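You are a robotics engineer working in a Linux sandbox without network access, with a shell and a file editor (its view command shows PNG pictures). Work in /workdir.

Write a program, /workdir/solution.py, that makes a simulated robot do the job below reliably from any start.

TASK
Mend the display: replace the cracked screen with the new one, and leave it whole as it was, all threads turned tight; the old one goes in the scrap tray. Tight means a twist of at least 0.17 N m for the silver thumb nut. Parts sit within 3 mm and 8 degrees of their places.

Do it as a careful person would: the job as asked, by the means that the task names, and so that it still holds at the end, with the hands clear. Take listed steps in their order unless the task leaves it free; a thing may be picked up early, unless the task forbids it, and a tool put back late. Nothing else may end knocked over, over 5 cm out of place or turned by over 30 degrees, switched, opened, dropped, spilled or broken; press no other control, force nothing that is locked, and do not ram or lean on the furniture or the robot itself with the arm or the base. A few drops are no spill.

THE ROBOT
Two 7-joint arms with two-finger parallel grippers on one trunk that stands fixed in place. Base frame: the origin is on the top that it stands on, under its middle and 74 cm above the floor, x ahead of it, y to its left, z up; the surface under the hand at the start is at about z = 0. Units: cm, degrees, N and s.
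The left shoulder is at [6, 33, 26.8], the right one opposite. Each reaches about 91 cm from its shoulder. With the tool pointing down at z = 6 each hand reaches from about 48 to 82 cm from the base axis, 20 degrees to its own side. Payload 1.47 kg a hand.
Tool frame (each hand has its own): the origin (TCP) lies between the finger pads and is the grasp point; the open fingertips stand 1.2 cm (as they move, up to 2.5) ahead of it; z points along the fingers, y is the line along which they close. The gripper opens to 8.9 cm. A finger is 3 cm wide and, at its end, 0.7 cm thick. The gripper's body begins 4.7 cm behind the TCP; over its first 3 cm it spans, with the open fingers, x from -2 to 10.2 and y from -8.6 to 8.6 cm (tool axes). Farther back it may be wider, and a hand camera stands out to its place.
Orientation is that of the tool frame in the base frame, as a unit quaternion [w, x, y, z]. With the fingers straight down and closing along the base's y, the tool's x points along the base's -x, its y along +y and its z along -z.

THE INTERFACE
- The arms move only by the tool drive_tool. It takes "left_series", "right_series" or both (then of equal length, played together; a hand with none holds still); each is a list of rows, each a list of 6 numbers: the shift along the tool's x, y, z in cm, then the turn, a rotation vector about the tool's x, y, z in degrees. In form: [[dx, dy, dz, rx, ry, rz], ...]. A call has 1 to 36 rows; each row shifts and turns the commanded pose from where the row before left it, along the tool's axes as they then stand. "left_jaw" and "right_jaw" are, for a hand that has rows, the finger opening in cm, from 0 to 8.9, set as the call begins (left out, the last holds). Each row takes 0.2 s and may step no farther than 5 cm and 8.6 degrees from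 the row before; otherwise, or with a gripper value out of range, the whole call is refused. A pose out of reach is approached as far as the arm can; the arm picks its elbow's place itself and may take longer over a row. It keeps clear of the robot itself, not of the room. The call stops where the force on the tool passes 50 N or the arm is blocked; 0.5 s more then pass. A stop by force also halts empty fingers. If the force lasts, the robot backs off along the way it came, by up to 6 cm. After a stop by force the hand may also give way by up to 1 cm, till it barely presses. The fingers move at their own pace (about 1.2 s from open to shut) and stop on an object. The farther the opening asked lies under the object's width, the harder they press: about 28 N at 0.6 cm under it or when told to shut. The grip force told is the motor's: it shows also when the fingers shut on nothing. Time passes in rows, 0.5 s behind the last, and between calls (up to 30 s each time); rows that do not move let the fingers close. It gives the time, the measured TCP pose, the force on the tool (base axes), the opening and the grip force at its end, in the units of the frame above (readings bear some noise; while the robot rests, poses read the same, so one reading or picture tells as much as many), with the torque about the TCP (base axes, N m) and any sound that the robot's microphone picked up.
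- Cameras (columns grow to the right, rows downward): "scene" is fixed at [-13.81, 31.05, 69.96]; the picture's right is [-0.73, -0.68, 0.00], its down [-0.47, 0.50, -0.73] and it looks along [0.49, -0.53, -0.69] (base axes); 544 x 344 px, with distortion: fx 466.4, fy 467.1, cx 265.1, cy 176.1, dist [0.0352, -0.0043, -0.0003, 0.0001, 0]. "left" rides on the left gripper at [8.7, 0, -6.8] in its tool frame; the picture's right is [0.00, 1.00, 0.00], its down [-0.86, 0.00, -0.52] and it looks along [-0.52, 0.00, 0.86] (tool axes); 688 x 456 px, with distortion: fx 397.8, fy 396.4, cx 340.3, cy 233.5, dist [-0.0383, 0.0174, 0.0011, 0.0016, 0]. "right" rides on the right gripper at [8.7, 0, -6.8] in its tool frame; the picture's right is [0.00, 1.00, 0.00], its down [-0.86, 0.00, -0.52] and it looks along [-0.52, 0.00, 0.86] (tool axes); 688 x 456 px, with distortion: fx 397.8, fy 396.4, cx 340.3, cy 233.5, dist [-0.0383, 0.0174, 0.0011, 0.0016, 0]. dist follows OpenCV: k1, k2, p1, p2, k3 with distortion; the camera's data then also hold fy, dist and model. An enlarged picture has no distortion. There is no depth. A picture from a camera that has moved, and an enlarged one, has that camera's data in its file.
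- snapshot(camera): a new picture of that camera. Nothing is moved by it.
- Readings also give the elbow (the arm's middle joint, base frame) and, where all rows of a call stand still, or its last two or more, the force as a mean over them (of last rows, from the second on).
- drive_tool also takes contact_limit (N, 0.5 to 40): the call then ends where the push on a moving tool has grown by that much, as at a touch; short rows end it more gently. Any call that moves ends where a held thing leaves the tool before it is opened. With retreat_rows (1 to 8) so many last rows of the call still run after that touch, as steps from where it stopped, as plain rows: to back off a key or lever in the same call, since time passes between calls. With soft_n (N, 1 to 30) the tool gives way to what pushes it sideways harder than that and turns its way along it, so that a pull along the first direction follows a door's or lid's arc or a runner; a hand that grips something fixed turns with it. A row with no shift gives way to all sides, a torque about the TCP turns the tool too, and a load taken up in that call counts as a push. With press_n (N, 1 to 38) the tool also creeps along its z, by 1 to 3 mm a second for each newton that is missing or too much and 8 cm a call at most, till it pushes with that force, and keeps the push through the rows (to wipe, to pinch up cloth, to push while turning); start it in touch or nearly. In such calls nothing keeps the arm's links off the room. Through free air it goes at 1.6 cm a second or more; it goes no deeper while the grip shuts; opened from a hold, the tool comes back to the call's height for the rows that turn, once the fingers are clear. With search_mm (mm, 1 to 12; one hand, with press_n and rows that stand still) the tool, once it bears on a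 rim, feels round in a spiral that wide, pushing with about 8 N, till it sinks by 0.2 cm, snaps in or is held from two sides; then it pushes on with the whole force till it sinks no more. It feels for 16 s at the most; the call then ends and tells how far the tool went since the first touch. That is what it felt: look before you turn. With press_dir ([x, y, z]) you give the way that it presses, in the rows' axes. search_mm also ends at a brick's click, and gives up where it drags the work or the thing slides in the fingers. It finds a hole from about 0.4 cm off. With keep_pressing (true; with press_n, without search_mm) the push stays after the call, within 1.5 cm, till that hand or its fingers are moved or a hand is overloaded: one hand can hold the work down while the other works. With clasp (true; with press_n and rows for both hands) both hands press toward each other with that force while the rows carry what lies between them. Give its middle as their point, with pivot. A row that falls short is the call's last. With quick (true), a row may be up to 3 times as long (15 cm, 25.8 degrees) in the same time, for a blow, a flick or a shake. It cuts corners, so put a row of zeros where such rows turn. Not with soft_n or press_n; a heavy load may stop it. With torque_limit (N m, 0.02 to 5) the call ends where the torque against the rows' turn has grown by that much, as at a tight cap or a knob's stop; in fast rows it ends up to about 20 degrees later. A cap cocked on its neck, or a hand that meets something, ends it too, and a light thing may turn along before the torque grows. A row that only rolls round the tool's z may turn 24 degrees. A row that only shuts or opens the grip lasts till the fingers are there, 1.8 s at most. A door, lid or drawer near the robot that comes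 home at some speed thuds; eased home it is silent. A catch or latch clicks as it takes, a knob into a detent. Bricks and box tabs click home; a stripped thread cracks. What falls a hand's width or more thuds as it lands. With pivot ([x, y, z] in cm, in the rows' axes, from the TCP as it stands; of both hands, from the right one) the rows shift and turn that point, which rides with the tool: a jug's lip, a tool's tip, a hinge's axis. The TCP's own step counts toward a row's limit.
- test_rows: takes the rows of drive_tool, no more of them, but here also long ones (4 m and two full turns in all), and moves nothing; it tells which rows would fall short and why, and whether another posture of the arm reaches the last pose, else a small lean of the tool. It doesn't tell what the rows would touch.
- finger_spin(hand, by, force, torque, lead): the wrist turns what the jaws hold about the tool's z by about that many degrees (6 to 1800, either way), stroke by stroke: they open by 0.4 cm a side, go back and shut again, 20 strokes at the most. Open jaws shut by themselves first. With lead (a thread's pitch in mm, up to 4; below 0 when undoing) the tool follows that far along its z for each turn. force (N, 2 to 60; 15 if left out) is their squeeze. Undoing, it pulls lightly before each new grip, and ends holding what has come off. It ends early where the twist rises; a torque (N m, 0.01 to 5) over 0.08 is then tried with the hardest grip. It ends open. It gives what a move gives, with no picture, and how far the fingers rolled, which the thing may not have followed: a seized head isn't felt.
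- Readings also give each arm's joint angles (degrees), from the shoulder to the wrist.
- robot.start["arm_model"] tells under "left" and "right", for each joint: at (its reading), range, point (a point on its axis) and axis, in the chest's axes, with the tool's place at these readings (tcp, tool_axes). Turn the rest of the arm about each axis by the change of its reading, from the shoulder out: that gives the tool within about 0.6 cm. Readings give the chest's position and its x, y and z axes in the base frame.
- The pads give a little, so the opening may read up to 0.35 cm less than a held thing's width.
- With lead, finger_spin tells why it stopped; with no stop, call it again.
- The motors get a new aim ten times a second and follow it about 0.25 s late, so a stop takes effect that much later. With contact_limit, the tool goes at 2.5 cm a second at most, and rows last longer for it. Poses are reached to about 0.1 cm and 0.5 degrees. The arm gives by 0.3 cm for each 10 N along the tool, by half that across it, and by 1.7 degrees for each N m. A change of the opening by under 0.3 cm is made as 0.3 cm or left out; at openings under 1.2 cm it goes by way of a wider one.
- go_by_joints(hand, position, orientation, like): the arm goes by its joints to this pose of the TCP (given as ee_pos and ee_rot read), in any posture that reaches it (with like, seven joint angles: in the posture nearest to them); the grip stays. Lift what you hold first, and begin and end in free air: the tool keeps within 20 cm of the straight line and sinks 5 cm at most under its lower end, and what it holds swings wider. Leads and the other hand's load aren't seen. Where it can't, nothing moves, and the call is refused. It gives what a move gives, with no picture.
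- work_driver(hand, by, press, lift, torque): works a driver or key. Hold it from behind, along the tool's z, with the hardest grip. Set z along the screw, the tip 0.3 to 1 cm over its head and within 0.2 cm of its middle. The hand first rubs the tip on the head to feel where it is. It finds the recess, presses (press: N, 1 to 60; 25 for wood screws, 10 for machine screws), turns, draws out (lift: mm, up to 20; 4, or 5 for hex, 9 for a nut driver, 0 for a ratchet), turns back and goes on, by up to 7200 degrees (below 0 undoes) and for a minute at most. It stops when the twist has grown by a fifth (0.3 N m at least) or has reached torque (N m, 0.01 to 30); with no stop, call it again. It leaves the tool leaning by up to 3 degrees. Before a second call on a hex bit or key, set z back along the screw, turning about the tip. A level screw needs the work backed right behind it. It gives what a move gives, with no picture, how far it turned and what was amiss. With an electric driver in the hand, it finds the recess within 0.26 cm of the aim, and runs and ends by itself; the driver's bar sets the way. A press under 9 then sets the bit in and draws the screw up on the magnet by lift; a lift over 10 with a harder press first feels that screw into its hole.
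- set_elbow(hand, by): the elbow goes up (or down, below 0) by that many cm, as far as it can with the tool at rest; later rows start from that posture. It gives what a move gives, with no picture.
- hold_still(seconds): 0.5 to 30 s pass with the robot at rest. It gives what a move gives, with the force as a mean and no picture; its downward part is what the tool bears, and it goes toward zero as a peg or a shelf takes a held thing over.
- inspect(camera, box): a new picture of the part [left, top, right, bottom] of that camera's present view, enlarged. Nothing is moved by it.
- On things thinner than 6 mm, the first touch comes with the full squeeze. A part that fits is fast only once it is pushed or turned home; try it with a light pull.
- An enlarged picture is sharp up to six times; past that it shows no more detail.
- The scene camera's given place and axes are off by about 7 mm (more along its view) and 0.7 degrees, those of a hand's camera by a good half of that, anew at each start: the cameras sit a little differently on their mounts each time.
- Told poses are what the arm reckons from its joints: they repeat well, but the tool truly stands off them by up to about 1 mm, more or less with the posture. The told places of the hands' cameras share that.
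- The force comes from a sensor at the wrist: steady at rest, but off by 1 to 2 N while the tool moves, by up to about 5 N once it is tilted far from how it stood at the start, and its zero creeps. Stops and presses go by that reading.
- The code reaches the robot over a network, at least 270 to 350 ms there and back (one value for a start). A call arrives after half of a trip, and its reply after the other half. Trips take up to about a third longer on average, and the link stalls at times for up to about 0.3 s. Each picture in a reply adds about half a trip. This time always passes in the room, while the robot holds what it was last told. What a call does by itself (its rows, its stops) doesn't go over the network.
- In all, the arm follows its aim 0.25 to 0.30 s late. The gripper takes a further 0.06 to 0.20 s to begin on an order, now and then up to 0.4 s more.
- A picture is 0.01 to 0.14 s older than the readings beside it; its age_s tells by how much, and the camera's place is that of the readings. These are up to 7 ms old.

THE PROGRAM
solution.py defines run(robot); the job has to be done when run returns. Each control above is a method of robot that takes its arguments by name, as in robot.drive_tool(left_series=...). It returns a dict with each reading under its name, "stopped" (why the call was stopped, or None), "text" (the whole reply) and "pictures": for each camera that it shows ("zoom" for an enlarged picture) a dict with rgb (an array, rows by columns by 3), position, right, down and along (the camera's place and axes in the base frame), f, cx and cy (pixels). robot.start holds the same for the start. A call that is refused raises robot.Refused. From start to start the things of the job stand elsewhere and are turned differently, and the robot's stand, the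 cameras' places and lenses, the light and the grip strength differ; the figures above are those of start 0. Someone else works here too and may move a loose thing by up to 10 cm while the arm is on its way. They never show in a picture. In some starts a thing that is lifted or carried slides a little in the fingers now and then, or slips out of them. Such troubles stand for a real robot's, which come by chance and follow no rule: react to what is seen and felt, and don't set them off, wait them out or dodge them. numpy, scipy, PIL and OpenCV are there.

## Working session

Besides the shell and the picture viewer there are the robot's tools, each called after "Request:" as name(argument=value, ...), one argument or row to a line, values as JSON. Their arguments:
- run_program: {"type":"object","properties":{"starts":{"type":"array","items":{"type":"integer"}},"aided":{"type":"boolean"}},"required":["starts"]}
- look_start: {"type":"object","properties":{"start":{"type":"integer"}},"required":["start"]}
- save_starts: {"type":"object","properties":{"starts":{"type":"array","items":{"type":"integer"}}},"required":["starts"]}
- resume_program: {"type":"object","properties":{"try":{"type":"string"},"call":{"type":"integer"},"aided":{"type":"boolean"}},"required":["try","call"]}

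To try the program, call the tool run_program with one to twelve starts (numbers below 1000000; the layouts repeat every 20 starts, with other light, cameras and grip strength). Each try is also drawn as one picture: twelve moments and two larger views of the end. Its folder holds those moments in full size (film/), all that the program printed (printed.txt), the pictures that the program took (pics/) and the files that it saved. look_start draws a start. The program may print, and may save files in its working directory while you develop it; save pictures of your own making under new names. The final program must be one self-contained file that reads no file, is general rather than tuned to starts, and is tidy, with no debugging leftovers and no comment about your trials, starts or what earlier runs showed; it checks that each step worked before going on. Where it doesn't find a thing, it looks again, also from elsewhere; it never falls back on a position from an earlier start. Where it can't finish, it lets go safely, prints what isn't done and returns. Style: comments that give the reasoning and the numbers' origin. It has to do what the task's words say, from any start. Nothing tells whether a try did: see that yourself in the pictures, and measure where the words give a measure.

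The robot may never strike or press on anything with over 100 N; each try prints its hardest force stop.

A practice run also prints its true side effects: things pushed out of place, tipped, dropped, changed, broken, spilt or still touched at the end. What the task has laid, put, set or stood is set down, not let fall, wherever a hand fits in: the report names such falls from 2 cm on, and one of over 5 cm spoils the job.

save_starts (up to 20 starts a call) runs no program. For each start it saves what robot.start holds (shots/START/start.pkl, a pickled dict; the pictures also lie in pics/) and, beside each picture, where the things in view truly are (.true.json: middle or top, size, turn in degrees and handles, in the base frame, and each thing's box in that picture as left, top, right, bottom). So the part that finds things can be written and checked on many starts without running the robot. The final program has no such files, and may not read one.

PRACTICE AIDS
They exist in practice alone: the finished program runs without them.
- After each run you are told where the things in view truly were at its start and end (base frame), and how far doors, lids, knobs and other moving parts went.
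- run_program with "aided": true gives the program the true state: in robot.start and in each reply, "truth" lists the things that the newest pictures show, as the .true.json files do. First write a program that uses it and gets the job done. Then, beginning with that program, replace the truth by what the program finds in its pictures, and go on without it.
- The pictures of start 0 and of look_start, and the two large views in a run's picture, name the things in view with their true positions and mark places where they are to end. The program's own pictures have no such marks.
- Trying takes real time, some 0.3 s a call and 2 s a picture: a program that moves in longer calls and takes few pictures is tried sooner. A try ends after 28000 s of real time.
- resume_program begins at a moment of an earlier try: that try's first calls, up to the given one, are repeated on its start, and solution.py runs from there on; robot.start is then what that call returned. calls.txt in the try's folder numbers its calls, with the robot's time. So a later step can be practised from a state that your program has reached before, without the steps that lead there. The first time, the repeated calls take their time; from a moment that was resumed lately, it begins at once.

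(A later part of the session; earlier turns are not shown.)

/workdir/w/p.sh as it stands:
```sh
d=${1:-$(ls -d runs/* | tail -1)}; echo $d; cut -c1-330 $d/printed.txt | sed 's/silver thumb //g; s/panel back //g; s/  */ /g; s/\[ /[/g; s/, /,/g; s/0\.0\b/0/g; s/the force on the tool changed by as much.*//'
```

Request:
resume_program(
  try="012_start8",
  call=343,
  aided=true,
)

```text
start 8: the program ran to its end; ended at 708 s after 52 calls; force stops 0; side effects: rp nut1 is still touched; picture: runs/013_start8/film.png
truly, at the start (base frame, cm): new screen middle [20.5, -4.5, 1.6], turned -87.0 degrees; clear cover window middle [23.0, -24.0, 3.2], turned -90.0 degrees; black front bezel middle [23.0, -24.0, 3.8], turned -90.0 degrees; silver thumb nut middle [23.0, -18.4, 4.9], turned -90.0 degrees; silver thumb nut middle [23.0, -29.6, 4.9], turned -90.0 degrees; cracked screen middle [23.0, -24.0, 2.6], turned -90.0 degrees; scrap tray top [26.5, -44.0, 0.4], turned -90.0 degrees; display leaflet middle [48.5, -12.4, 13.3], turned -93.0 degrees; black stop cap middle [36.5, 12.5, 0.9], turned -90.0 degrees; yellow die spring middle [30.5, 12.5, 1.9], turned -90.0 degrees; pilot punch middle [23.9, 10.6, 1.8], turned -90.0 degrees; scrap tray middle [26.5, -44.0, 1.1], turned -90.0 degrees; panel back case middle [23.0, -24.0, 2.9], turned -90.0 degrees; square punch middle [23.9, 14.6, 1.8], turned -90.0 degrees; black stop cap middle [36.5, 19.0, 0.9], turned -90.0 degrees; yellow die spring middle [30.5, 19.0, 1.9], turned -90.0 degrees
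truly, at the end (base frame, cm): new screen middle [23.1, -24.0, 2.6], turned -90.0 degrees; clear cover window middle [23.1, -24.0, 3.2], turned -90.0 degrees; black front bezel middle [23.1, -24.0, 3.8], turned -90.0 degrees; silver thumb nut middle [15.5, -13.0, 0.8], turned -142.0 degrees; silver thumb nut middle [23.0, -29.6, 5.0], turned -162.0 degrees; cracked screen middle [28.6, -44.0, 0.8], turned 0.0 degrees; scrap tray top [26.5, -44.0, 0.4], turned -90.0 degrees; panel back case middle [23.0, -24.0, 2.9], turned -90.0 degrees; scrap tray middle [26.5, -44.0, 1.1], turned -90.0 degrees; display leaflet middle [48.5, -12.4, 13.3], turned -93.0 degrees; pilot punch middle [23.9, 10.6, 1.8], turned -90.0 degrees; steel dowel middle [18.9, 12.6, 2.0], turned -90.0 degrees; yellow die spring middle [30.5, 12.5, 1.9], turned -90.0 degrees; square punch middle [23.9, 14.6, 1.8], turned -90.0 degrees; black stop cap middle [36.5, 12.5, 0.9], turned -90.0 degrees
.61] F [0.1, -0.1, -0.9] T [0.01, -0.01, 0.21] w 2.35 27.1 J [80, 45, -8, 79, 7, 56, 54] 
   truth [(' nut', [23.0, -29.6, 5.0], -161.0, 0), ('case', [23.0, -24.0, 2.9], -91.0, 0)]
raw t694/59 [ 22.94 -29.55   6.92] err [-0.09  0.06  0.  ] [-0.17  0.11  0.4 ] F [-0.4, 0.3, -0.6] T [0.05, 0.0, 0.18] w 2.35 27.1 J [80, 45, -7, 79, 6, 56, 52] 
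raw t696/60 [ 22.99 -29.57   6.92] err [-0.04  0.04  0.  ] [-0.01  0.32  0.54] F [-1.6, 2.0, -0.7] T [0.05, 0.02, 0.18] w 2.35 27.4 J [80, 45, -7, 78, 6, 57, 50] 
raw t698/61 [ 22.99 -29.57   6.91] err [-0.04  0.04 -0.01] [-0.05  0.1   0.67] F [-0.1, 2.3, -0.7] T [0.01, -0.02, 0.17] w 2.4 27.8 J [79, 45, -6, 79, 6, 57, 48] 
raw t699/62 [ 22.97 -29.56   6.92] err [-0.06  0.05  0.  ] [-0.02  0.21  0.44] F [-0.7, 0.8, -0.6] T [0.01, -0.01, 0.16] w 2.4 27.8 J [79, 45, -6, 79, 5, 57, 46] 
   truth [(' nut', [23.0, -29.6, 5.0], -162.0, 0), ('case', [23.0, -24.0, 2.9], -91.0, 0)]
raw t702/64 [ 23.   -29.56   6.96] err [-0.03  0.05  0.04] [-0.13  0.25  0.44] F [0.3, -0.4, -0.7] T [-0.01, -0.02, 0.16] w 2.4 27.8 J [79, 45, -6, 79, 5, 56, 44] 
raw t704/65 [ 22.97 -29.58   6.9 ] err [-0.06  0.03 -0.02] [0.07 0.08 0.55] F [1.0, 2.0, -1.2] T [0.1, -0.04, 0.15] w 2.4 27.7 J [78, 45, -5, 79, 5, 57, 43] 
raw t706/66 [ 22.94 -29.57   6.89] err [-0.09  0.04 -0.03] [0.21 0.16 0.3 ] F [-1.0, 2.6, -0.9] T [0.02, -0.04, 0.15] w 2.4 27.8 J [78, 45, -5, 78, 4, 57, 41] 
raw t708/67 [ 22.98 -29.59   6.88] err [-0.05  0.02 -0.04] [ 0.01 -0.14  0.38] F [-1.1, 2.3, -0.8] T [0.05, 0.03, 0.11] w 2.35 27.3 J [78, 45, -4, 79, 4, 56, 39] 
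   truth [(' nut', [23.0, -29.6, 5.0], -162.0, 0), ('case', [23.0, -24.0, 2.9], -90.0, 0)]
t: 707.6
left_ee_pos: [22.98, -29.59, 6.88]
left_ee_rot: [0.001, 0.957, -0.29, 0.001]
left_wrist_force: [-1.1, 2.3, -0.8]
left_mean force: [-0.91, 2.08, -0.83]
left_wrist_torque: [0.05, 0.03, 0.11]
left_grip_width: 2.35
left_gripper_force: 27.3
left_joint angles: [78.0, 44.8, -4.5, 78.8, 3.8, 56.4, 39.1]
left_elbow: [11.49, 9.3, 43.89]
right_ee_pos: [40.93, -32.98, 62.06]
right_ee_rot: [0.001, 0.978, -0.001, 0.207]
right_wrist_force: [0.3, 0.1, 0.3]
right_mean force: [0.44, -0.03, 0.35]
right_wrist_torque: [0.01, 0.06, -0.01]
right_grip_width: 6.72
right_gripper_force: 0.1
right_joint angles: [-0.2, -21.9, 0.2, 77.8, 0.0, 100.2, 0.1]
right_elbow: [0.01, -32.98, 56.01]
left joints allow a turn about the tool's z of: [110.0, -150.0]
chest position: [0.01, -0.0, 26.79]
chest axes: [[1.0, 0.0, 0.0], [0.0, 1.0, 0.0], [0.0, 0.0, 1.0]]
```

```bash
cd /workdir && sh w/p.sh | sed 's/J \[.*//' | cut -c1-200 | head -75
```

```text
runs/013_start8
elbow: [8.21,8.31,43.3]
right_ee_pos: [40.93,-32.98,62.06]
right_ee_rot: [0.001,0.978,-0.001,0.207]
right_wrist_force: [0.6,0.3,0.2]
right_wrist_torque: [-0.02,0.08,-0.02]
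right_grip_width: 6.72
right_gripper_force: 0.1
right_joint angles: [-0.2,-21.9,0.2,77.8,0,100.2,0.1]
right_elbow: [0.01,-32.98,56.01]
left joints allow a turn about the tool's z of: [190,-70]
chest position: [0.01,-0,26.79]
chest axes: [[1.0,0,0],[0,1.0,0],[0,0,1.0]]
stopped in row 3 (left hand): the torque grew by the amount asked; the commanded pose is now the measured one
F t625/1 [23.02 -29.62 6.92] err [-0.01 -0.01 0. ] [0. 0. 0.] F [1.0,0.1,-0.8] T [0.06,-0.01,-0.03] w 2.25 24.1 
 truth [(' nut',[23.0,-29.6,4.9],-112.0,0),('case',[23.0,-24.0,2.9],-90,0)]
raw t628/4 [22.95 -29.63 6.92] err [-0.08 -0.02 0. ] [0.11 0.05 0.15] F [-1.3,-0.3,-0.9] T [0.03,-0.02,0.07] w 2.25 25.2 
raw t629/5 [22.97 -29.63 6.92] err [-0.06 -0.02 0. ] [0.11 0.05 0.19] F [-0.1,-0.1,-1.0] T [0.01,0.04,0.04] w 2.25 23.9 
raw t631/7 [22.96 -29.63 6.91] err [-0.07 -0.02 -0.01] [0.11 0.05 0.23] F [-0.7,-0.2,-0.8] T [0.04,-0.05,0.04] w 2.25 24.1 
raw t633/8 [22.96 -29.63 6.91] err [-0.07 -0.02 -0.01] [0.11 0.05 0.02] F [-0.4,0,-0.8] T [0.01,0,0.05] w 2.25 23.7 
 truth [(' nut',[23.0,-29.6,4.9],-120,0),('case',[23.0,-24.0,2.9],-90,0)]
raw t636/11 [22.96 -29.63 6.91] err [-0.07 -0.02 -0.01] [0.11 0.05 0.21] F [-0.5,-0.1,-0.6] T [0.04,-0.01,0.06] w 2.25 23.7 
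raw t638/12 [22.94 -29.62 6.91] err [-0.09 -0.01 -0.01] [0.12 0.05 0.18] F [-0.4,0.4,-0.5] T [-0.01,0.02,0.06] w 2.2 24.0 
raw t640/13 [22.93 -29.62 6.91] err [-0.1 -0.01 -0.01] [0.12 0.05 0.15] F [-0.5,0.2,-0.7] T [0.01,0,0.06] w 2.2 24.3 
raw t642/15 [22.92 -29.62 6.91] err [-0.11 -0.01 -0.01] [0.12 0.05 0.23] F [-0.7,0.1,-0.8] T [0.02,0,0.08] w 2.2 23.8 
 truth [(' nut',[23.0,-29.6,4.9],-128.0,0),('case',[23.0,-24.0,2.9],-90,0)]
raw t644/17 [22.91 -29.61 6.91] err [-0.12 0. -0.01] [0.12 0.05 0.23] F [-0.7,-0.2,-0.6] T [0.06,0,0.08] w 2.2 24.6 
raw t646/19 [22.92 -29.62 6.91] err [-0.11 -0.01 -0.01] [0.24 0.08 0.59] F [-1.6,2.3,0.4] T [0.05,0,0.1] w 2.2 24.4 
raw t648/20 [22.91 -29.62 6.91] err [-0.12 -0.01 -0.01] [0.24 0.08 0.34] F [-0.9,0.8,-0.7] T [-0.02,-0.05,0.11] w 2.2 24.1 
raw t650/22 [22.91 -29.62 6.91] err [-0.12 -0.01 -0.01] [0.22 0.19 0.47] F [-1.9,2.3,0.1] T [0.03,0.01,0.12] w 2.2 23.7 
 truth [(' nut',[23.0,-29.6,4.9],-136.0,0),('case',[23.0,-24.0,2.9],-90,0)]
raw t652/25 [22.91 -29.61 6.9 ] err [-0.12 0. -0.02] [0.13 0.05 0.14] F [-2.2,2.2,0] T [0.04,-0.01,0.15] w 2.2 24.1 
raw t654/26 [22.92 -29.62 6.9 ] err [-0.11 -0.01 -0.02] [0.25 0.07 0.16] F [-1.9,2.9,0.2] T [-0.01,0,0.15] w 2.2 24.0 
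raw t656/28 [22.9 -29.61 6.9 ] err [-0.13 0. -0.02] [0.25 0.07 0.2 ] F [-0.8,0.5,-0.7] T [0.04,-0.01,0.14] w 2.2 24.7 
raw t658/30 [22.91 -29.62 6.9 ] err [-0.12 -0.01 -0.02] [0.36 0.08 0.24] F [-1.7,2.2,0] T [0.08,0.04,0.17] w 2.2 24.1 
 truth [(' nut',[23.0,-29.6,4.9],-143.0,0),('case',[23.0,-24.0,2.9],-90,0)]
raw t660/32 [22.91 -29.61 6.9 ] err [-0.12 0. -0.02] [0.15 -0.06 0.5 ] F [-2.0,2.1,0.2] T [0.12,0.07,0.18] w 2.2 24.3 
raw t662/33 [22.92 -29.61 6.89] err [-0.11 0. -0.03] [0.13 0.17 0.54] F [-2.4,2.6,-0.1] T [-0.02,0.03,0.19] w 2.25 24.4 
raw t664/35 [22.91 -29.6 6.89] err [-0.12 0.01 -0.03] [0.03 0.05 0.47] F [-2.0,2.2,0.3] T [-0.01,0.03,0.21] w 2.25 24.3 
raw t666/37 [22.91 -29.6 6.89] err [-0.12 0.01 -0.03] [0.02 0.16 0.75] F [-2.0,2.5,0.3] T [0.01,0.04,0.21] w 2.25 24.6 
 truth [(' nut',[23.0,-29.6,4.9],-149.0,0),('case',[23.0,-24.0,2.9],-90,0)]
raw t668/39 [22.92 -29.61 6.89] err [-0.11 0. -0.03] [0.14 0.28 0.68] F [-2.3,2.7,0.2] T [0.03,-0.01,0.23] w 2.25 24.0 
raw t670/41 [22.92 -29.6 6.89] err [-0.11 0.01 -0.03] [0.03 0.05 0.51] F [-2.3,2.7,0.6] T [-0.04,-0.03,0.21] w 2.25 24.0 
raw t672/42 [22.93 -29.61 6.88] err [-0.1 0. -0.04] [0.15 0.28 0.56] F [-2.2,2.7,0.4] T [0.03,0.03,0.26] w 2.25 24.2 
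raw t674/44 [22.92 -29.6 6.88] err [-0.11 0.01 -0.04] [0.16 0.28 0.49] F [-2.4,2.7,0.3] T [0.03,0.02,0.27] w 2.25 23.7 
 truth [(' nut',[23.0,-29.6,4.9],-156.0,0),('case',[23.0,-24.0,2.9],-90,0)]
raw t677/46 [22.92 -29.6 6.88] err [-0.11 0.01 -0.04] [0.04 0.17 0.55] F [-2.5,2.4,0.2] T [0.02,0.02,0.26] w 2.25 24.1 
raw t678/47 [22.92 -29.6 6.87] err [-0.11 0.01 -0.05] [0.04 0.06 0.37] F [-2.4,1.3,-0.8] T [0.07,0.04,0.24] w 2.27 24.7 
raw t680/48 [22.95 -29.6 6.87] err [-0.08 0.01 -0.05] [0.06 0.29 0.65] F [-2.0,1.8,-0.7] T [0.04,0.02,0.21] w 2.27 25.2 
raw t682/50 [22.96 -29.58 6.89] err [-0.07 0.03 -0.03] [-0.18 0.08 0.34] F [-0.2,-0.1,-1.1] T [-0.08,-0.03,0.2] w 2.33 26.2 
 truth [(' nut',[23.0,-29.6,5.0],-159.0,0),('case',[23.0,-24.0,2.9],-91.0,0)]
raw t685/52 [22.96 -29.59 6.87] err [-0.07 0.02 -0.05] [-0.07 0.08 0.62] F [0,-0.5,-0.7] T [0.07,0.01,0.2] w 2.33 26.1 
raw t688/54 [22.97 -29.58 6.88] err [-0.06 0.03 -0.04] [-0.18 0.1 0.43] F [0.2,0,-0.9] T [-0.04,0.02,0.16] w 2.35 27.0 
raw t689/55 [22.97 -29.56 6.89] err [-0.06 0.05 -0.03] [-0.06 0.09 0.47] F [-0.2,0.4,-0.7] T [-0.06,0.01,0.21] w 2.35 27.2 
raw t691/56 [22.97 -29.55 6.91] err [-0.06 0.06 -0.01] [-0.17 0.11 0.61] F [0.1,-0.1,-0.9] T [0.01,-0.01,0.21] w 2.35 27.1 
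 truth [(' nut',[23.0,-29.6,5.0],-161.0,0),('case',[23.0,-24.0,2.9],-91.0,0)]
raw t694/59 [22.94 -29.55 6.92] err [-0.09 0.06 0. ] [-0.17 0.11 0.4 ] F [-0.4,0.3,-0.6] T [0.05,0,0.18] w 2.35 27.1 
raw t696/60 [22.99 -29.57 6.92] err [-0.04 0.04 0. ] [-0.01 0.32 0.54] F [-1.6,2.0,-0.7] T [0.05,0.02,0.18] w 2.35 27.4 
raw t698/61 [22.99 -29.57 6.91] err [-0.04 0.04 -0.01] [-0.05 0.1 0.67] F [-0.1,2.3,-0.7] T [0.01,-0.02,0.17] w 2.4 27.8 
raw t699/62 [22.97 -29.56 6.92] err [-0.06 0.05 0. ] [-0.02 0.21 0.44] F [-0.7,0.8,-0.6] T [0.01,-0.01,0.16] w 2.4 27.8 
 truth [(' nut',[23.0,-29.6,5.0],-162.0,0),('case',[23.0,-24.0,2.9],-91.0,0)]
raw t702/64 [23. -29.56 6.96] err [-0.03 0.05 0.04] [-0.13 0.25 0.44] F [0.3,-0.4,-0.7] T [-0.01,-0.02,0.16] w 2.4 27.8 
raw t704/65 [22.97 -29.58 6.9 ] err [-0.06 0.03 -0.02] [0.07 0.08 0.55] F [1.0,2.0,-1.2] T [0.1,-0.04,0.15] w 2.4 27.7 
raw t706/66 [22.94 -29.57 6.89] err [-0.09 0.04 -0.03] [0.21 0.16 0.3 ] F [-1.0,2.6,-0.9] T [0.02,-0.04,0.15] w 2.4 27.8 
raw t708/67 [22.98 -29.59 6.88] err [-0.05 0.02 -0.04] [0.01 -0.14 0.38] F [-1.1,2.3,-0.8] T [0.05,0.03,0.11] w 2.35 27.3 
 truth [(' nut',[23.0,-29.6,5.0],-162.0,0),('case',[23.0,-24.0,2.9],-90,0)]
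t: 707.6
left_ee_pos: [22.98,-29.59,6.88]
left_ee_rot: [0.001,0.957,-0.29,0.001]
left_wrist_force: [-1.1,2.3,-0.8]
left_mean force: [-0.91,2.08,-0.83]
left_wrist_torque: [0.05,0.03,0.11]
left_grip_width: 2.35
left_gripper_force: 27.3
left_joint angles: [78.0,44.8,-4.5,78.8,3.8,56.4,39.1]
```

```bash
cd /workdir && cat > solution.py <<'E'
import numpy as np, cv2, re, time, json
from scipy.spatial.transform import Rotation as Rot
from scipy.optimize import least_squares
np.set_printoptions(precision=2,suppress=True,linewidth=200)
def quat_R(q): return Rot.from_quat([q[1],q[2],q[3],q[0]]).as_matrix()
def R_quat(R):
    q=Rot.from_matrix(R).as_quat(); return [float(q[3]),float(q[0]),float(q[1]),float(q[2])]
DOWN=np.diag([-1.,1,-1])
def down(yaw=0,pitch=0,roll=0):
    return Rot.from_euler('z',yaw,degrees=True).as_matrix()@DOWN@Rot.from_euler('yx',[pitch,roll],degrees=True).as_matrix()
def tip(w): return 1.28+np.sqrt(5.5**2-(w/2-0.9)**2)-4.204
class Kin:
    def __init__(s,m,chest=(0,0,26.8)):
        s.at=np.array(m['at']); s.P=np.array(m['point'])+chest; s.A=np.array(m['axis']); s.A/=np.linalg.norm(s.A,axis=1)[:,None]
        s.tcp=np.array(m['tcp'])+chest; s.R=np.array(m['tool_axes']).T; s.range=np.array(m['range'])
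    def fk(s,q):
        R=np.eye(3); t=np.zeros(3)
        for i in range(7):
            r=Rot.from_rotvec(s.A[i]*np.radians(q[i]-s.at[i])).as_matrix()
            t=t+R@(s.P[i]-r@s.P[i]); R=R@r
        return R@s.tcp+t,R@s.R
    def ik(s,p,R,q0,j3):
        def f(q):
            a,b=s.fk(q)
            return np.concatenate([a-p,np.degrees(Rot.from_matrix(b@R.T).as_rotvec()),[q[2]-j3]])
        o=least_squares(f,np.clip(q0,s.range[:,0]+.1,s.range[:,1]-.1),bounds=(s.range[:,0],s.range[:,1]))
        return o.x,np.abs(o.fun).max()
class Fail(Exception): pass
class Slip(Exception): pass
NPIC=[0]
class Arm:
    def __init__(s,robot,h):
        s.r=robot; s.h=h; s.last=robot.start; s.p,s.R=s.pose(); s.k=Kin(robot.start['arm_model'][h])
    def pose(s): return np.array(s.last[s.h+'_ee_pos']),quat_R(s.last[s.h+'_ee_rot'])
    def w(s): return s.last[s.h+'_grip_width']
    def J(s): return s.last[s.h+'_joint angles']
    def raw(s,rows,jaw=None,**k):
        a={s.h+'_series':[[float(v) for v in r] for r in rows]}
        if jaw is not None: a[s.h+'_jaw']=jaw
        L=s.last=s.r.drive_tool(**a,**k)
        for r in rows:
            s.p=s.p+s.R@np.array(r[:3],float); s.R=s.R@Rot.from_rotvec(np.radians(r[3:])).as_matrix()
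        ex=[l for l in L['text'].split('\n') if not l.startswith(('left_','right_','chest','t:','right joints allow','left joints allow')) and 'changed by as much' not in l]
        if ex: print('    !! t%.0f'%L['t'],ex,s.pose()[0],s.w())
        st=L['stopped']
        if st: s.last=s.r.drive_tool(**{s.h+'_series':[[0]*6]*2})
        p,R=s.pose()
        e=p-s.p; bad=np.abs(e)>(.07 if st else .09)
        if bad.any() and not st and np.abs(e).max()>.15: print('    resync',e)
        s.p=np.where(bad,p,s.p)
        if np.degrees(Rot.from_matrix(R@s.R.T).magnitude())>.8:
            if not st: print('    resync R',np.degrees(Rot.from_matrix(R@s.R.T).as_rotvec()))
            s.R=R
        if 'out of reach' in L['text']: raise Fail('reach')
        return st
    def rows(s,p,R,step=3.,turn=7.):
        rv=Rot.from_matrix(s.R.T@R).as_rotvec()
        n=int(max(1,np.ceil(np.linalg.norm(p-s.p)/step),np.ceil(np.degrees(np.linalg.norm(rv))/turn)))
        out=[];Rc=s.R
        for i in range(n):
            out.append(list(Rc.T@(p-s.p)/n)+list(np.degrees(rv)/n))
            Rc=Rc@Rot.from_rotvec(rv/n).as_matrix()
        return out
    def move(s,p,R=None,jaw=None,step=3.,turn=7.,**k):
        if R is None: R=s.R
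        out=s.rows(np.array(p,float),R,step,turn)
        for i in range(0,len(out),36):
            st=s.raw(out[i:i+36],jaw,**k)
            if st: return st
    def gbj(s,p,R,like):
        s.last=s.r.go_by_joints(hand=s.h,position=[float(v) for v in p],orientation=R_quat(R),like=[float(v) for v in like])
        s.p=np.array(p,float); s.R=R
    def post(s,p,R,j3=0):
        q,e=s.k.ik(np.array(p,float),R,np.array(s.J()),j3)
        s.gbj(p,R,q)
    def force(s,n=4):
        s.raw([[0]*6]*n); return np.array(s.last[s.h+'_mean force'])
    def jaw(s,w,n=1): return s.raw([[0]*6]*n,w)
    def roll(s,deg,lead=0,jaw=None,**k):
        n=int(np.ceil(abs(deg)/24))
        return s.raw(([[0]*6] if jaw else [])+[[0,0,lead*deg/n/360,0,0,deg/n]]*n,jaw,**k)
    def look(s,tag):
        r=s.r.snapshot(camera=s.h); s.last=r
        LOG.append(dict(tag=tag,hand=s.h,t=r['t'],p=r[s.h+'_ee_pos'],q=r[s.h+'_ee_rot'],w=r[s.h+'_grip_width'],truth=r.get('truth')))
        return r.get('truth',[])
LOG=[]
def find(T,n,near=None):
    c=[t for t in T if n in t['name'] and 'centre' in t]
    if not c: return None
    if near is not None: c.sort(key=lambda t:np.linalg.norm(np.array(t['centre'][:2])-near[:2]))
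    return c[0]
def gy(t):
    return (t['yaw']+0)%180
W={'bezel':6.0,'window':5.6,'cracked':5.2,'new':5.2,'nut':2.32}
H={'bezel':.8,'window':.4,'cracked':.8,'new':.8,'nut':1.5}
OV={'bezel':.2,'window':-.3,'cracked':.25,'new':.25,'nut':.45}
def span(robot,a):
    out=[]; j7=a.J()[6]
    for sg in (1,-1):
        n=int((150+sg*j7)//15)
        t=robot.test_rows(left_series=[[0,0,0,0,0,15*sg]]*(n+1))['text']
        m=re.search(r'fall short: row (\d+)',t)
        if m: n=min(n,int(m.group(1))-2)
        out.append(-sg*n*15)
    return out
def inhand(a,name,tag):
    p,R=a.pose()
    t=find(a.look(name+' '+tag),name,p)
    if t is None or a.w()<W[name]-.5:
        print('  LOST',name,tag,t and (t['centre'],t['yaw'],t.get('tilt')),a.w()); raise Slip()
    o=R.T@(np.array(t['centre'])-p)
    print('  held',name,tag,'t%.0f'%a.last['t'],o,'tilt',t.get('tilt'),'w',a.w(),a.last[a.h+'_gripper_force'])
    return o
def pick(a,name,guess,j3=0,zlift=5.7):
    g=np.array(guess,float); yaw=90
    if a.p[2]<11.5: a.move([a.p[0],a.p[1],12])
    a.move([g[0],g[1],12],down(yaw),jaw=W[name]+1.5); a.post([g[0],g[1],12],down(yaw),j3)
    for k in range(6):
        t=find(a.look(name+' high'),name,g)
        if t is None:
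            a.move([g[0],g[1],24]); t=find(a.look(name+' search'),name,g)
            if t is None: raise Fail('not seen '+name)
        c=np.array(t['centre'])
        if name!='nut': yaw=gy(t)
        if np.linalg.norm(c[:2]-g[:2])>.4 or t.get('tilt',0)>3:
            print('  MOVED',name,g,'->',c,t['yaw'],t.get('tilt'),'t%.0f'%a.last['t']); g=c; a.move([g[0],g[1],12],down(yaw))
            if t.get('tilt',0)>20: raise Fail('tilted')
            continue
        zb=t['foot_top_z'][0]; ov=OV[name] if zb>.5 or OV[name]>0 else .1
        z=zb+ov+tip(W[name])
        a.move([c[0],c[1],z+2],down(yaw))
        t=find(a.look(name+' low'),name,g)
        if t is None or np.linalg.norm(np.array(t['centre'])[:2]-c[:2])>.3:
            print('  MOVED LATE',name); a.move([c[0],c[1],12]); continue
        if a.move([c[0],c[1],z],step=.5,contact_limit=6): print('  touch',a.p)
        a.jaw(W[name]-.8)
        inhand(a,name,'gripped')
        a.move([c[0],c[1],z-zb+zlift],step=.5)
        return inhand(a,name,'lifted')
    raise Fail('pick')
def put(a,name,spot,zfloor,yaw=90,lim=2):
    a.move([spot[0],spot[1],a.p[2]],down(yaw))
    o=inhand(a,name,'over')
    p=np.array([spot[0],spot[1],zfloor+H[name]/2])-a.R@o
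    a.move(p+[0,0,.5],step=1)
    st=a.move(p-[0,0,.3],step=.1,contact_limit=lim)
    print('  put',name,'dz %.2f'%(a.p[2]-p[2]),bool(st))
    a.jaw(W[name]+1.5)
    a.move([a.p[0],a.p[1],12])
    t=find(a.look(name+' put'),name,p); print('   ->',t and (t['centre'],t['yaw'],t.get('tilt')))
def carry(a,name,src,dst,zfloor,yaw=90,j3=0):
    for k in range(4):
        try:
            pick(a,name,src,j3); put(a,name,dst,zfloor,yaw); return
        except Slip:
            src=a.p.copy(); a.jaw(W[name]+1.5)
    raise Fail('slips')
def unscrew(robot,a,p,spot):
    a.move([p[0],p[1],12],down(90),jaw=3.8); a.post([p[0],p[1],12],down(90))
    p=np.array(find(a.look('nut on stud'),'nut',p)['centre'])
    z=7.15
    a.move([p[0],p[1],z])
    lo,hi=span(robot,a); S=(hi-lo)//30*30; print('span',lo,hi)
    a.roll(-lo)
    f0=a.force()
    a.jaw(1.6); tq=[]
    for i in range(6):
        a.raw([[0,0,0,0,0,-2],[0]*6]); tq.append(a.last['left_wrist_torque'][2])
    print('  break',tq,a.w(),a.last['left_gripper_force']); a.jaw(3.4); a.roll(12)
    for i in range(30):
        a.roll(-S,0.1,jaw=1.6); z+=S/3600
        if (i+1)*S>6.3*360:
            z0=a.p[2]; a.move([p[0],p[1],z0+.25]); f=a.force()
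            print('   turns %.2f'%((i+1)*S/360),'F',f-f0,'zdrift %.2f'%(z0-z))
            if f[2]-f0[2]>-1.7: break
            a.move([p[0],p[1],z0])
        n=int(np.ceil(S/24))
        a.roll(S,(a.p[2]-z)*360/S,jaw=3.4)
    a.move([p[0],p[1],9.2],step=.5)
    a.roll(lo+S)
    try:
        inhand(a,'nut','off'); put(a,'nut',spot,0)
    except Slip:
        a.jaw(3.8); carry(a,'nut',a.p.copy(),spot,0)
def fit(a,name,src,c,zseat):
    for k in range(5):
        try:
            if a.p[2]<11.5: a.move([a.p[0],a.p[1],12])
            a.move([c[0],c[1],12],down(90),jaw=7.5)
            t=find(a.look('case before '+name),'case'); c=np.array(t['centre']); yaw=gy(t)
            pick(a,name,src)
            a.move([c[0],c[1],a.p[2]],down(yaw))
            o=inhand(a,name,'over studs'); o[1]=0
            p=np.array([c[0],c[1],zseat+H[name]/2])-a.R@o
            a.move([p[0],p[1],a.p[2]])
            st=a.move(p-[0,0,.3],step=.15,contact_limit=2.5)
            print('  fit',name,'dz %.2f'%(a.p[2]-p[2]),bool(st))
            if a.p[2]-p[2]>.3:
                st=a.raw([[0]*6]*3,press_n=4,search_mm=3)
                st=a.move([a.p[0],a.p[1],p[2]-.3],step=.15,contact_limit=2.5)
                print('  fit2',name,'dz %.2f'%(a.p[2]-p[2]),bool(st))
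            inhand(a,name,'seated')
            a.jaw(W[name]+1.5); a.move([a.p[0],a.p[1],12]); return
        except Slip:
            src=a.p.copy(); a.jaw(W[name]+1.5)
    raise Fail('slips')
def screw(robot,a,src,c,sg):
    for k in range(5):
        try:
            if a.p[2]<11.5: a.move([a.p[0],a.p[1],12])
            a.move([c[0],c[1]+sg*5.6,12],down(90),jaw=3.8)
            t=find(a.look('case before nut'),'case'); y=np.radians(gy(t)); p=np.array(t['centre'])+sg*5.6*np.array([np.cos(y),np.sin(y),0])
            pick(a,'nut',src)
            a.move([p[0],p[1],a.p[2]]); a.post(a.p,down(90))
            o=inhand(a,'nut','over stud'); o[1]=0
            q=np.array([p[0],p[1],4.75+.75])-a.R@o
            a.move([q[0],q[1],a.p[2]])
            st=a.move(q-[0,0,.2],step=.05,contact_limit=3)
            print('  nut on dz %.2f'%(a.p[2]-q[2]),bool(st))
            if a.p[2]-q[2]>.2:
                a.raw([[0]*6]*3,press_n=4,search_mm=3); print('  nut on2 dz %.2f'%(a.p[2]-q[2]))
            inhand(a,'nut','set')
            break
        except Slip:
            src=a.p.copy(); a.jaw(3.8)
    a.jaw(3.4); z=7.7
    a.move([p[0],p[1],z]); a.look('nut released')
    lo,hi=span(robot,a); S=(hi-lo)//30*30
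    a.roll(-hi)
    for i in range(20):
        y0=a.J()[6]
        st=a.roll(S,.1,jaw=1.6,torque_limit=.12); z=max(7.15,z-S/3600)
        if st: break
        a.roll(-S,-(a.p[2]-z)*360/S,jaw=3.4)
    print('  strokes',i,S,a.J()[6]-y0)
    a.jaw(3.4); a.move([p[0],p[1],7.15],down(135)); a.jaw(0)
    tq=[]
    for i in range(24):
        a.raw([[0,0,0,0,0,4],[0]*6]); tq.append(a.last['left_wrist_torque'][2])
        if max(tq)>.3 or max(tq)>.15 and tq[-1]<max(tq)-.05: break
    print('  tight',tq,a.w(),a.last['left_gripper_force'])
    a.jaw(3.8); a.move([p[0],p[1],12],down(90)); t=find(a.look('nut tight'),'nut',p); print('   ->',t['centre'],t.get('tilt'))
def go(robot):
    a=Arm(robot,'left'); r=Arm(robot,'right')
    q=[0,-22,0,78,0,100,138]; r.gbj(*r.k.fk(q),q)
    a.move([a.p[0],a.p[1],35]); a.move([30,-5,35],down(90)); a.post([30,-15,30],down(180))
    T=a.look('overview')
    c=np.array(find(T,'case')['centre']); c[2]=0; tray=np.array(find(T,'tray')['centre']); new=np.array(find(T,'new')['centre'])
    print('display',c,'tray',tray-c,'new',new-c)
    a.move(c+[0,0,16],down(180)); a.look('cal')
    a.move(c+[0,0,13],down(135)); a.look('cal')
    a.move(c+[0,0,13],down(30)); a.look('cal')
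    a.move(c+[0,0,20],down(90)); a.look('cal')
    a.move(c+[0,0,11],down(90)); a.look('cal')
    sp=[c+[2.5,11,0],c+[-3.5,11,0]]
    unscrew(robot,a,c+[0,-5.6,0],sp[0]); unscrew(robot,a,c+[0,5.6,0],sp[1])
    carry(a,'bezel',c,c+[9.5,7,0],0)
    carry(a,'window',c,c+[7.5,19.5,0],1.2)
    if c[1]>-16:
        carry(a,'cracked',c,tray+[-1,2,0],.4,180)
        a.move([a.p[0],a.p[1],20]); a.look('tray')
    else:
        g=c+[9.5,-6.8,0]
        carry(a,'cracked',c,g,0)
        a.post([30,15,35],down(90))
        r.post(g+[-2,0,30],down(90),20)
        carry(r,'cracked',g,tray+[2,0,0],.4,180,20)
        q=[0,-22,0,78,0,100,0]; r.move([r.p[0],r.p[1],16]); r.gbj(*r.k.fk(q),q)
    fit(a,'new',new,c,2.2); fit(a,'window',c+[7.5,19.5,0],c,3.0); fit(a,'bezel',c+[9.5,7,0],c,3.4)
    screw(robot,a,sp[0],c,-1); screw(robot,a,sp[1],c,1)
    a.move(c+[0,0,20]); a.look('end')
def run(robot):
    t0=time.time()
    try: go(robot)
    except (Fail,robot.Refused) as e: print('FAIL',repr(e))
    json.dump(LOG,open('log.json','w'))
    print('real %.0f'%(time.time()-t0)); print('.\n'*700)
E
python -c "import ast;ast.parse(open('solution.py').read())"; cp solution.py w/aided3.py
```

```text
(no output)
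```

Request:
run_program(
  starts=[0,2],
  aided=true,
)

```text
start 0: the program crashed; ended at 11 s after 5 calls; force stops 0; side effects: none; picture: runs/014_start0/film.png
truly, at the start (base frame, cm): new screen middle [25.5, 5.5, 1.6], turned -87.0 degrees; clear cover window middle [28.0, -14.0, 3.2], turned -90.0 degrees; black front bezel middle [28.0, -14.0, 3.8], turned -90.0 degrees; silver thumb nut middle [28.0, -8.4, 4.9], turned -90.0 degrees; silver thumb nut middle [28.0, -19.6, 4.9], turned -90.0 degrees; cracked screen middle [28.0, -14.0, 2.6], turned -90.0 degrees; scrap tray top [31.5, -34.0, 0.4], turned -90.0 degrees; scrap tray middle [31.5, -34.0, 1.1], turned -90.0 degrees; panel back case middle [28.0, -14.0, 2.9], turned -90.0 degrees; display leaflet middle [59.6, -19.3, 13.3], turned -95.0 degrees; yellow die spring middle [35.5, 22.5, 1.9], turned -90.0 degrees; black stop cap middle [41.5, 22.5, 0.9], turned -90.0 degrees; black stop cap middle [41.5, 29.0, 0.9], turned -90.0 degrees
truly, at the end (base frame, cm): new screen middle [25.5, 5.5, 1.6], turned -87.0 degrees; clear cover window middle [28.0, -14.0, 3.2], turned -90.0 degrees; black front bezel middle [28.0, -14.0, 3.8], turned -90.0 degrees; silver thumb nut middle [28.0, -8.4, 4.9], turned -90.0 degrees; silver thumb nut middle [28.0, -19.6, 4.9], turned -90.0 degrees; cracked screen middle [28.0, -14.0, 2.6], turned -90.0 degrees; scrap tray top [31.5, -34.0, 0.4], turned -90.0 degrees; panel back case middle [28.0, -14.0, 2.9], turned -90.0 degrees; scrap tray middle [31.5, -34.0, 1.1], turned -90.0 degrees; display leaflet middle [59.6, -19.3, 13.3], turned -95.0 degrees
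Traceback (most recent call last):
  File "solution.py", line 274, in run
    try: go(robot)
         ~~^^^^^^^
  File "solution.py", line 247, in go
    T=a.look('overview')
  File "solution.py", line 84, in look
    LOG.append(dict(tag=tag,hand=s.h,t=r['t'],p=r[s.h+'_ee_pos'],q=r[s.h+'_ee_rot'],w=r[s.h+'_grip_width'],truth=r.get('truth')))
                                       ~^^^^^
KeyError: 't'

start 2: the program crashed; ended at 11 s after 5 calls; force stops 0; side effects: none; picture: runs/014_start2/film.png
truly, at the start (base frame, cm): new screen middle [25.5, 0.5, 1.6], turned -87.0 degrees; clear cover window middle [28.0, -19.0, 3.2], turned -90.0 degrees; black front bezel middle [28.0, -19.0, 3.8], turned -90.0 degrees; silver thumb nut middle [28.0, -13.4, 4.9], turned -90.0 degrees; silver thumb nut middle [28.0, -24.6, 4.9], turned -90.0 degrees; cracked screen middle [28.0, -19.0, 2.6], turned -90.0 degrees; scrap tray top [31.5, -39.0, 0.4], turned -90.0 degrees; display leaflet middle [56.4, -24.3, 13.3], turned -87.0 degrees; scrap tray middle [31.5, -39.0, 1.1], turned -90.0 degrees; black stop cap middle [41.5, 17.5, 0.9], turned -90.0 degrees; panel back case middle [28.0, -19.0, 2.9], turned -90.0 degrees; yellow die spring middle [35.5, 17.5, 1.9], turned -90.0 degrees; pilot punch middle [28.9, 15.6, 1.8], turned -90.0 degrees; black stop cap middle [41.5, 24.0, 0.9], turned -90.0 degrees
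truly, at the end (base frame, cm): new screen middle [25.5, 0.5, 1.6], turned -87.0 degrees; clear cover window middle [28.0, -19.0, 3.2], turned -90.0 degrees; black front bezel middle [28.0, -19.0, 3.8], turned -90.0 degrees; silver thumb nut middle [28.0, -13.4, 4.9], turned -90.0 degrees; silver thumb nut middle [28.0, -24.6, 4.9], turned -90.0 degrees; cracked screen middle [28.0, -19.0, 2.6], turned -90.0 degrees; scrap tray top [31.5, -39.0, 0.4], turned -90.0 degrees; panel back case middle [28.0, -19.0, 2.9], turned -90.0 degrees; display leaflet middle [56.4, -24.3, 13.3], turned -87.0 degrees; scrap tray middle [31.5, -39.0, 1.1], turned -90.0 degrees; pilot punch middle [28.9, 15.6, 1.8], turned -90.0 degrees; yellow die spring middle [35.5, 17.5, 1.9], turned -90.0 degrees; steel dowel middle [23.9, 17.6, 2.0], turned -90.0 degrees; square punch middle [28.9, 19.6, 1.8], turned -90.0 degrees; black stop cap middle [41.5, 17.5, 0.9], turned -90.0 degrees
Traceback (most recent call last):
  File "solution.py", line 274, in run
    try: go(robot)
         ~~^^^^^^^
  File "solution.py", line 247, in go
    T=a.look('overview')
  File "solution.py", line 84, in look
    LOG.append(dict(tag=tag,hand=s.h,t=r['t'],p=r[s.h+'_ee_pos'],q=r[s.h+'_ee_rot'],w=r[s.h+'_grip_width'],truth=r.get('truth')))
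                                       ~^^^^^
KeyError: 't'
```

```bash
cd /workdir && python - <<'E'
s=open('solution.py').read()
s=s.replace("r=s.r.snapshot(camera=s.h); s.last=r","r=s.r.snapshot(camera=s.h); L=s.last")
s=s.replace("t=r['t'],p=r[s.h+'_ee_pos'],q=r[s.h+'_ee_rot'],w=r[s.h+'_grip_width'],","t=L['t'],p=L[s.h+'_ee_pos'],q=L[s.h+'_ee_rot'],w=L[s.h+'_grip_width'],")
s=s.replace("print('.\\n'*700)","print(' '*4000+'.')")
open('solution.py','w').write(s)
E
cp solution.py w/aided3.py
```

```text
(no output)
```

Request:
run_program(
  starts=[0,2],
  aided=true,
)

```text
start 0: the program ran to its end; ended at 657 s after 340 calls; force stops 0; side effects: none; picture: runs/015_start0/film.png
truly, at the start (base frame, cm): new screen middle [25.5, 5.5, 1.6], turned -87.0 degrees; clear cover window middle [28.0, -14.0, 3.2], turned -90.0 degrees; black front bezel middle [28.0, -14.0, 3.8], turned -90.0 degrees; silver thumb nut middle [28.0, -8.4, 4.9], turned -90.0 degrees; silver thumb nut middle [28.0, -19.6, 4.9], turned -90.0 degrees; cracked screen middle [28.0, -14.0, 2.6], turned -90.0 degrees; scrap tray top [31.5, -34.0, 0.4], turned -90.0 degrees; scrap tray middle [31.5, -34.0, 1.1], turned -90.0 degrees; panel back case middle [28.0, -14.0, 2.9], turned -90.0 degrees; display leaflet middle [59.6, -19.3, 13.3], turned -95.0 degrees; yellow die spring middle [35.5, 22.5, 1.9], turned -90.0 degrees; black stop cap middle [41.5, 22.5, 0.9], turned -90.0 degrees; black stop cap middle [41.5, 29.0, 0.9], turned -90.0 degrees
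truly, at the end (base frame, cm): new screen middle [27.9, -14.0, 2.6], turned -90.0 degrees; clear cover window middle [27.9, -14.1, 3.2], turned -90.0 degrees; black front bezel middle [27.9, -14.1, 3.8], turned -90.0 degrees; silver thumb nut middle [28.0, -8.4, 4.9], turned -17.0 degrees; silver thumb nut middle [28.0, -19.6, 4.9], turned -2.0 degrees; cracked screen middle [30.5, -31.7, 0.8], turned 0.0 degrees; scrap tray top [31.5, -33.6, 0.4], turned -90.0 degrees; panel back case middle [28.0, -14.0, 2.9], turned -90.0 degrees; scrap tray middle [31.5, -33.6, 1.1], turned -90.0 degrees; display leaflet middle [59.6, -19.3, 13.3], turned -95.0 degrees; pilot punch middle [28.9, 20.6, 1.8], turned -90.0 degrees; steel dowel middle [23.9, 22.6, 2.0], turned -90.0 degrees; yellow die spring middle [35.5, 22.5, 1.9], turned -90.0 degrees; black stop cap middle [41.5, 22.5, 0.9], turned -90.0 degrees
                                                                                                                                                                                                                                                                                                                                                                                                                                                                                                                                                                                                                                                                                                                                                                                                                                                                                                                                                                                                                                                                                                                                                                                                                                                                                                                                                                                                                                                                                                                                         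                                                                                                                                                                                                                                                                                                                                                                                                                                                                                                                                                                                                                                                                                                                                                                                                                                                                                                                                                                                                                                                         .

start 2: the program ran to its end; ended at 678 s after 351 calls; force stops 0; side effects: none; picture: runs/015_start2/film.png
truly, at the start (base frame, cm): new screen middle [25.5, 0.5, 1.6], turned -87.0 degrees; clear cover window middle [28.0, -19.0, 3.2], turned -90.0 degrees; black front bezel middle [28.0, -19.0, 3.8], turned -90.0 degrees; silver thumb nut middle [28.0, -13.4, 4.9], turned -90.0 degrees; silver thumb nut middle [28.0, -24.6, 4.9], turned -90.0 degrees; cracked screen middle [28.0, -19.0, 2.6], turned -90.0 degrees; scrap tray top [31.5, -39.0, 0.4], turned -90.0 degrees; display leaflet middle [56.4, -24.3, 13.3], turned -87.0 degrees; scrap tray middle [31.5, -39.0, 1.1], turned -90.0 degrees; black stop cap middle [41.5, 17.5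, 0.9], turned -90.0 degrees; panel back case middle [28.0, -19.0, 2.9], turned -90.0 degrees; yellow die spring middle [35.5, 17.5, 1.9], turned -90.0 degrees; pilot punch middle [28.9, 15.6, 1.8], turned -90.0 degrees; black stop cap middle [41.5, 24.0, 0.9], turned -90.0 degrees
truly, at the end (base frame, cm): new screen middle [28.0, -19.0, 2.6], turned -91.0 degrees; clear cover window middle [28.0, -19.0, 3.2], turned -91.0 degrees; black front bezel middle [28.0, -18.9, 3.8], turned -91.0 degrees; silver thumb nut middle [28.1, -13.4, 4.9], turned -4.0 degrees; silver thumb nut middle [28.0, -24.6, 4.9], turned -4.0 degrees; cracked screen middle [33.4, -39.0, 0.8], turned 0.0 degrees; scrap tray top [31.5, -39.0, 0.4], turned -90.0 degrees; panel back case middle [28.0, -19.0, 2.9], turned -90.0 degrees; scrap tray middle [31.5, -39.0, 1.1], turned -90.0 degrees; display leaflet middle [56.4, -24.3, 13.3], turned -87.0 degrees; pilot punch middle [28.9, 15.6, 1.8], turned -90.0 degrees; steel dowel middle [23.9, 17.6, 2.0], turned -90.0 degrees; yellow die spring middle [35.5, 17.5, 1.9], turned -90.0 degrees; square punch middle [28.9, 19.6, 1.8], turned -90.0 degrees; black stop cap middle [41.5, 17.5, 0.9], turned -90.0 degrees
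                                                                                                                                                                                                                                                                                                                                                                                                                                                                                                                                                                                                                                                                                                                                                                                                                                                                                                                                                                                                                                                                                                                                                                                                                                                                                                                                                                                                                                                                                                                                                                                                                                                                                                                                                                                                                                                                                                                                                                                                                                                                                                                                                                                                                                                                                                                                                                                                                                                                                                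                                                                                                  .
```

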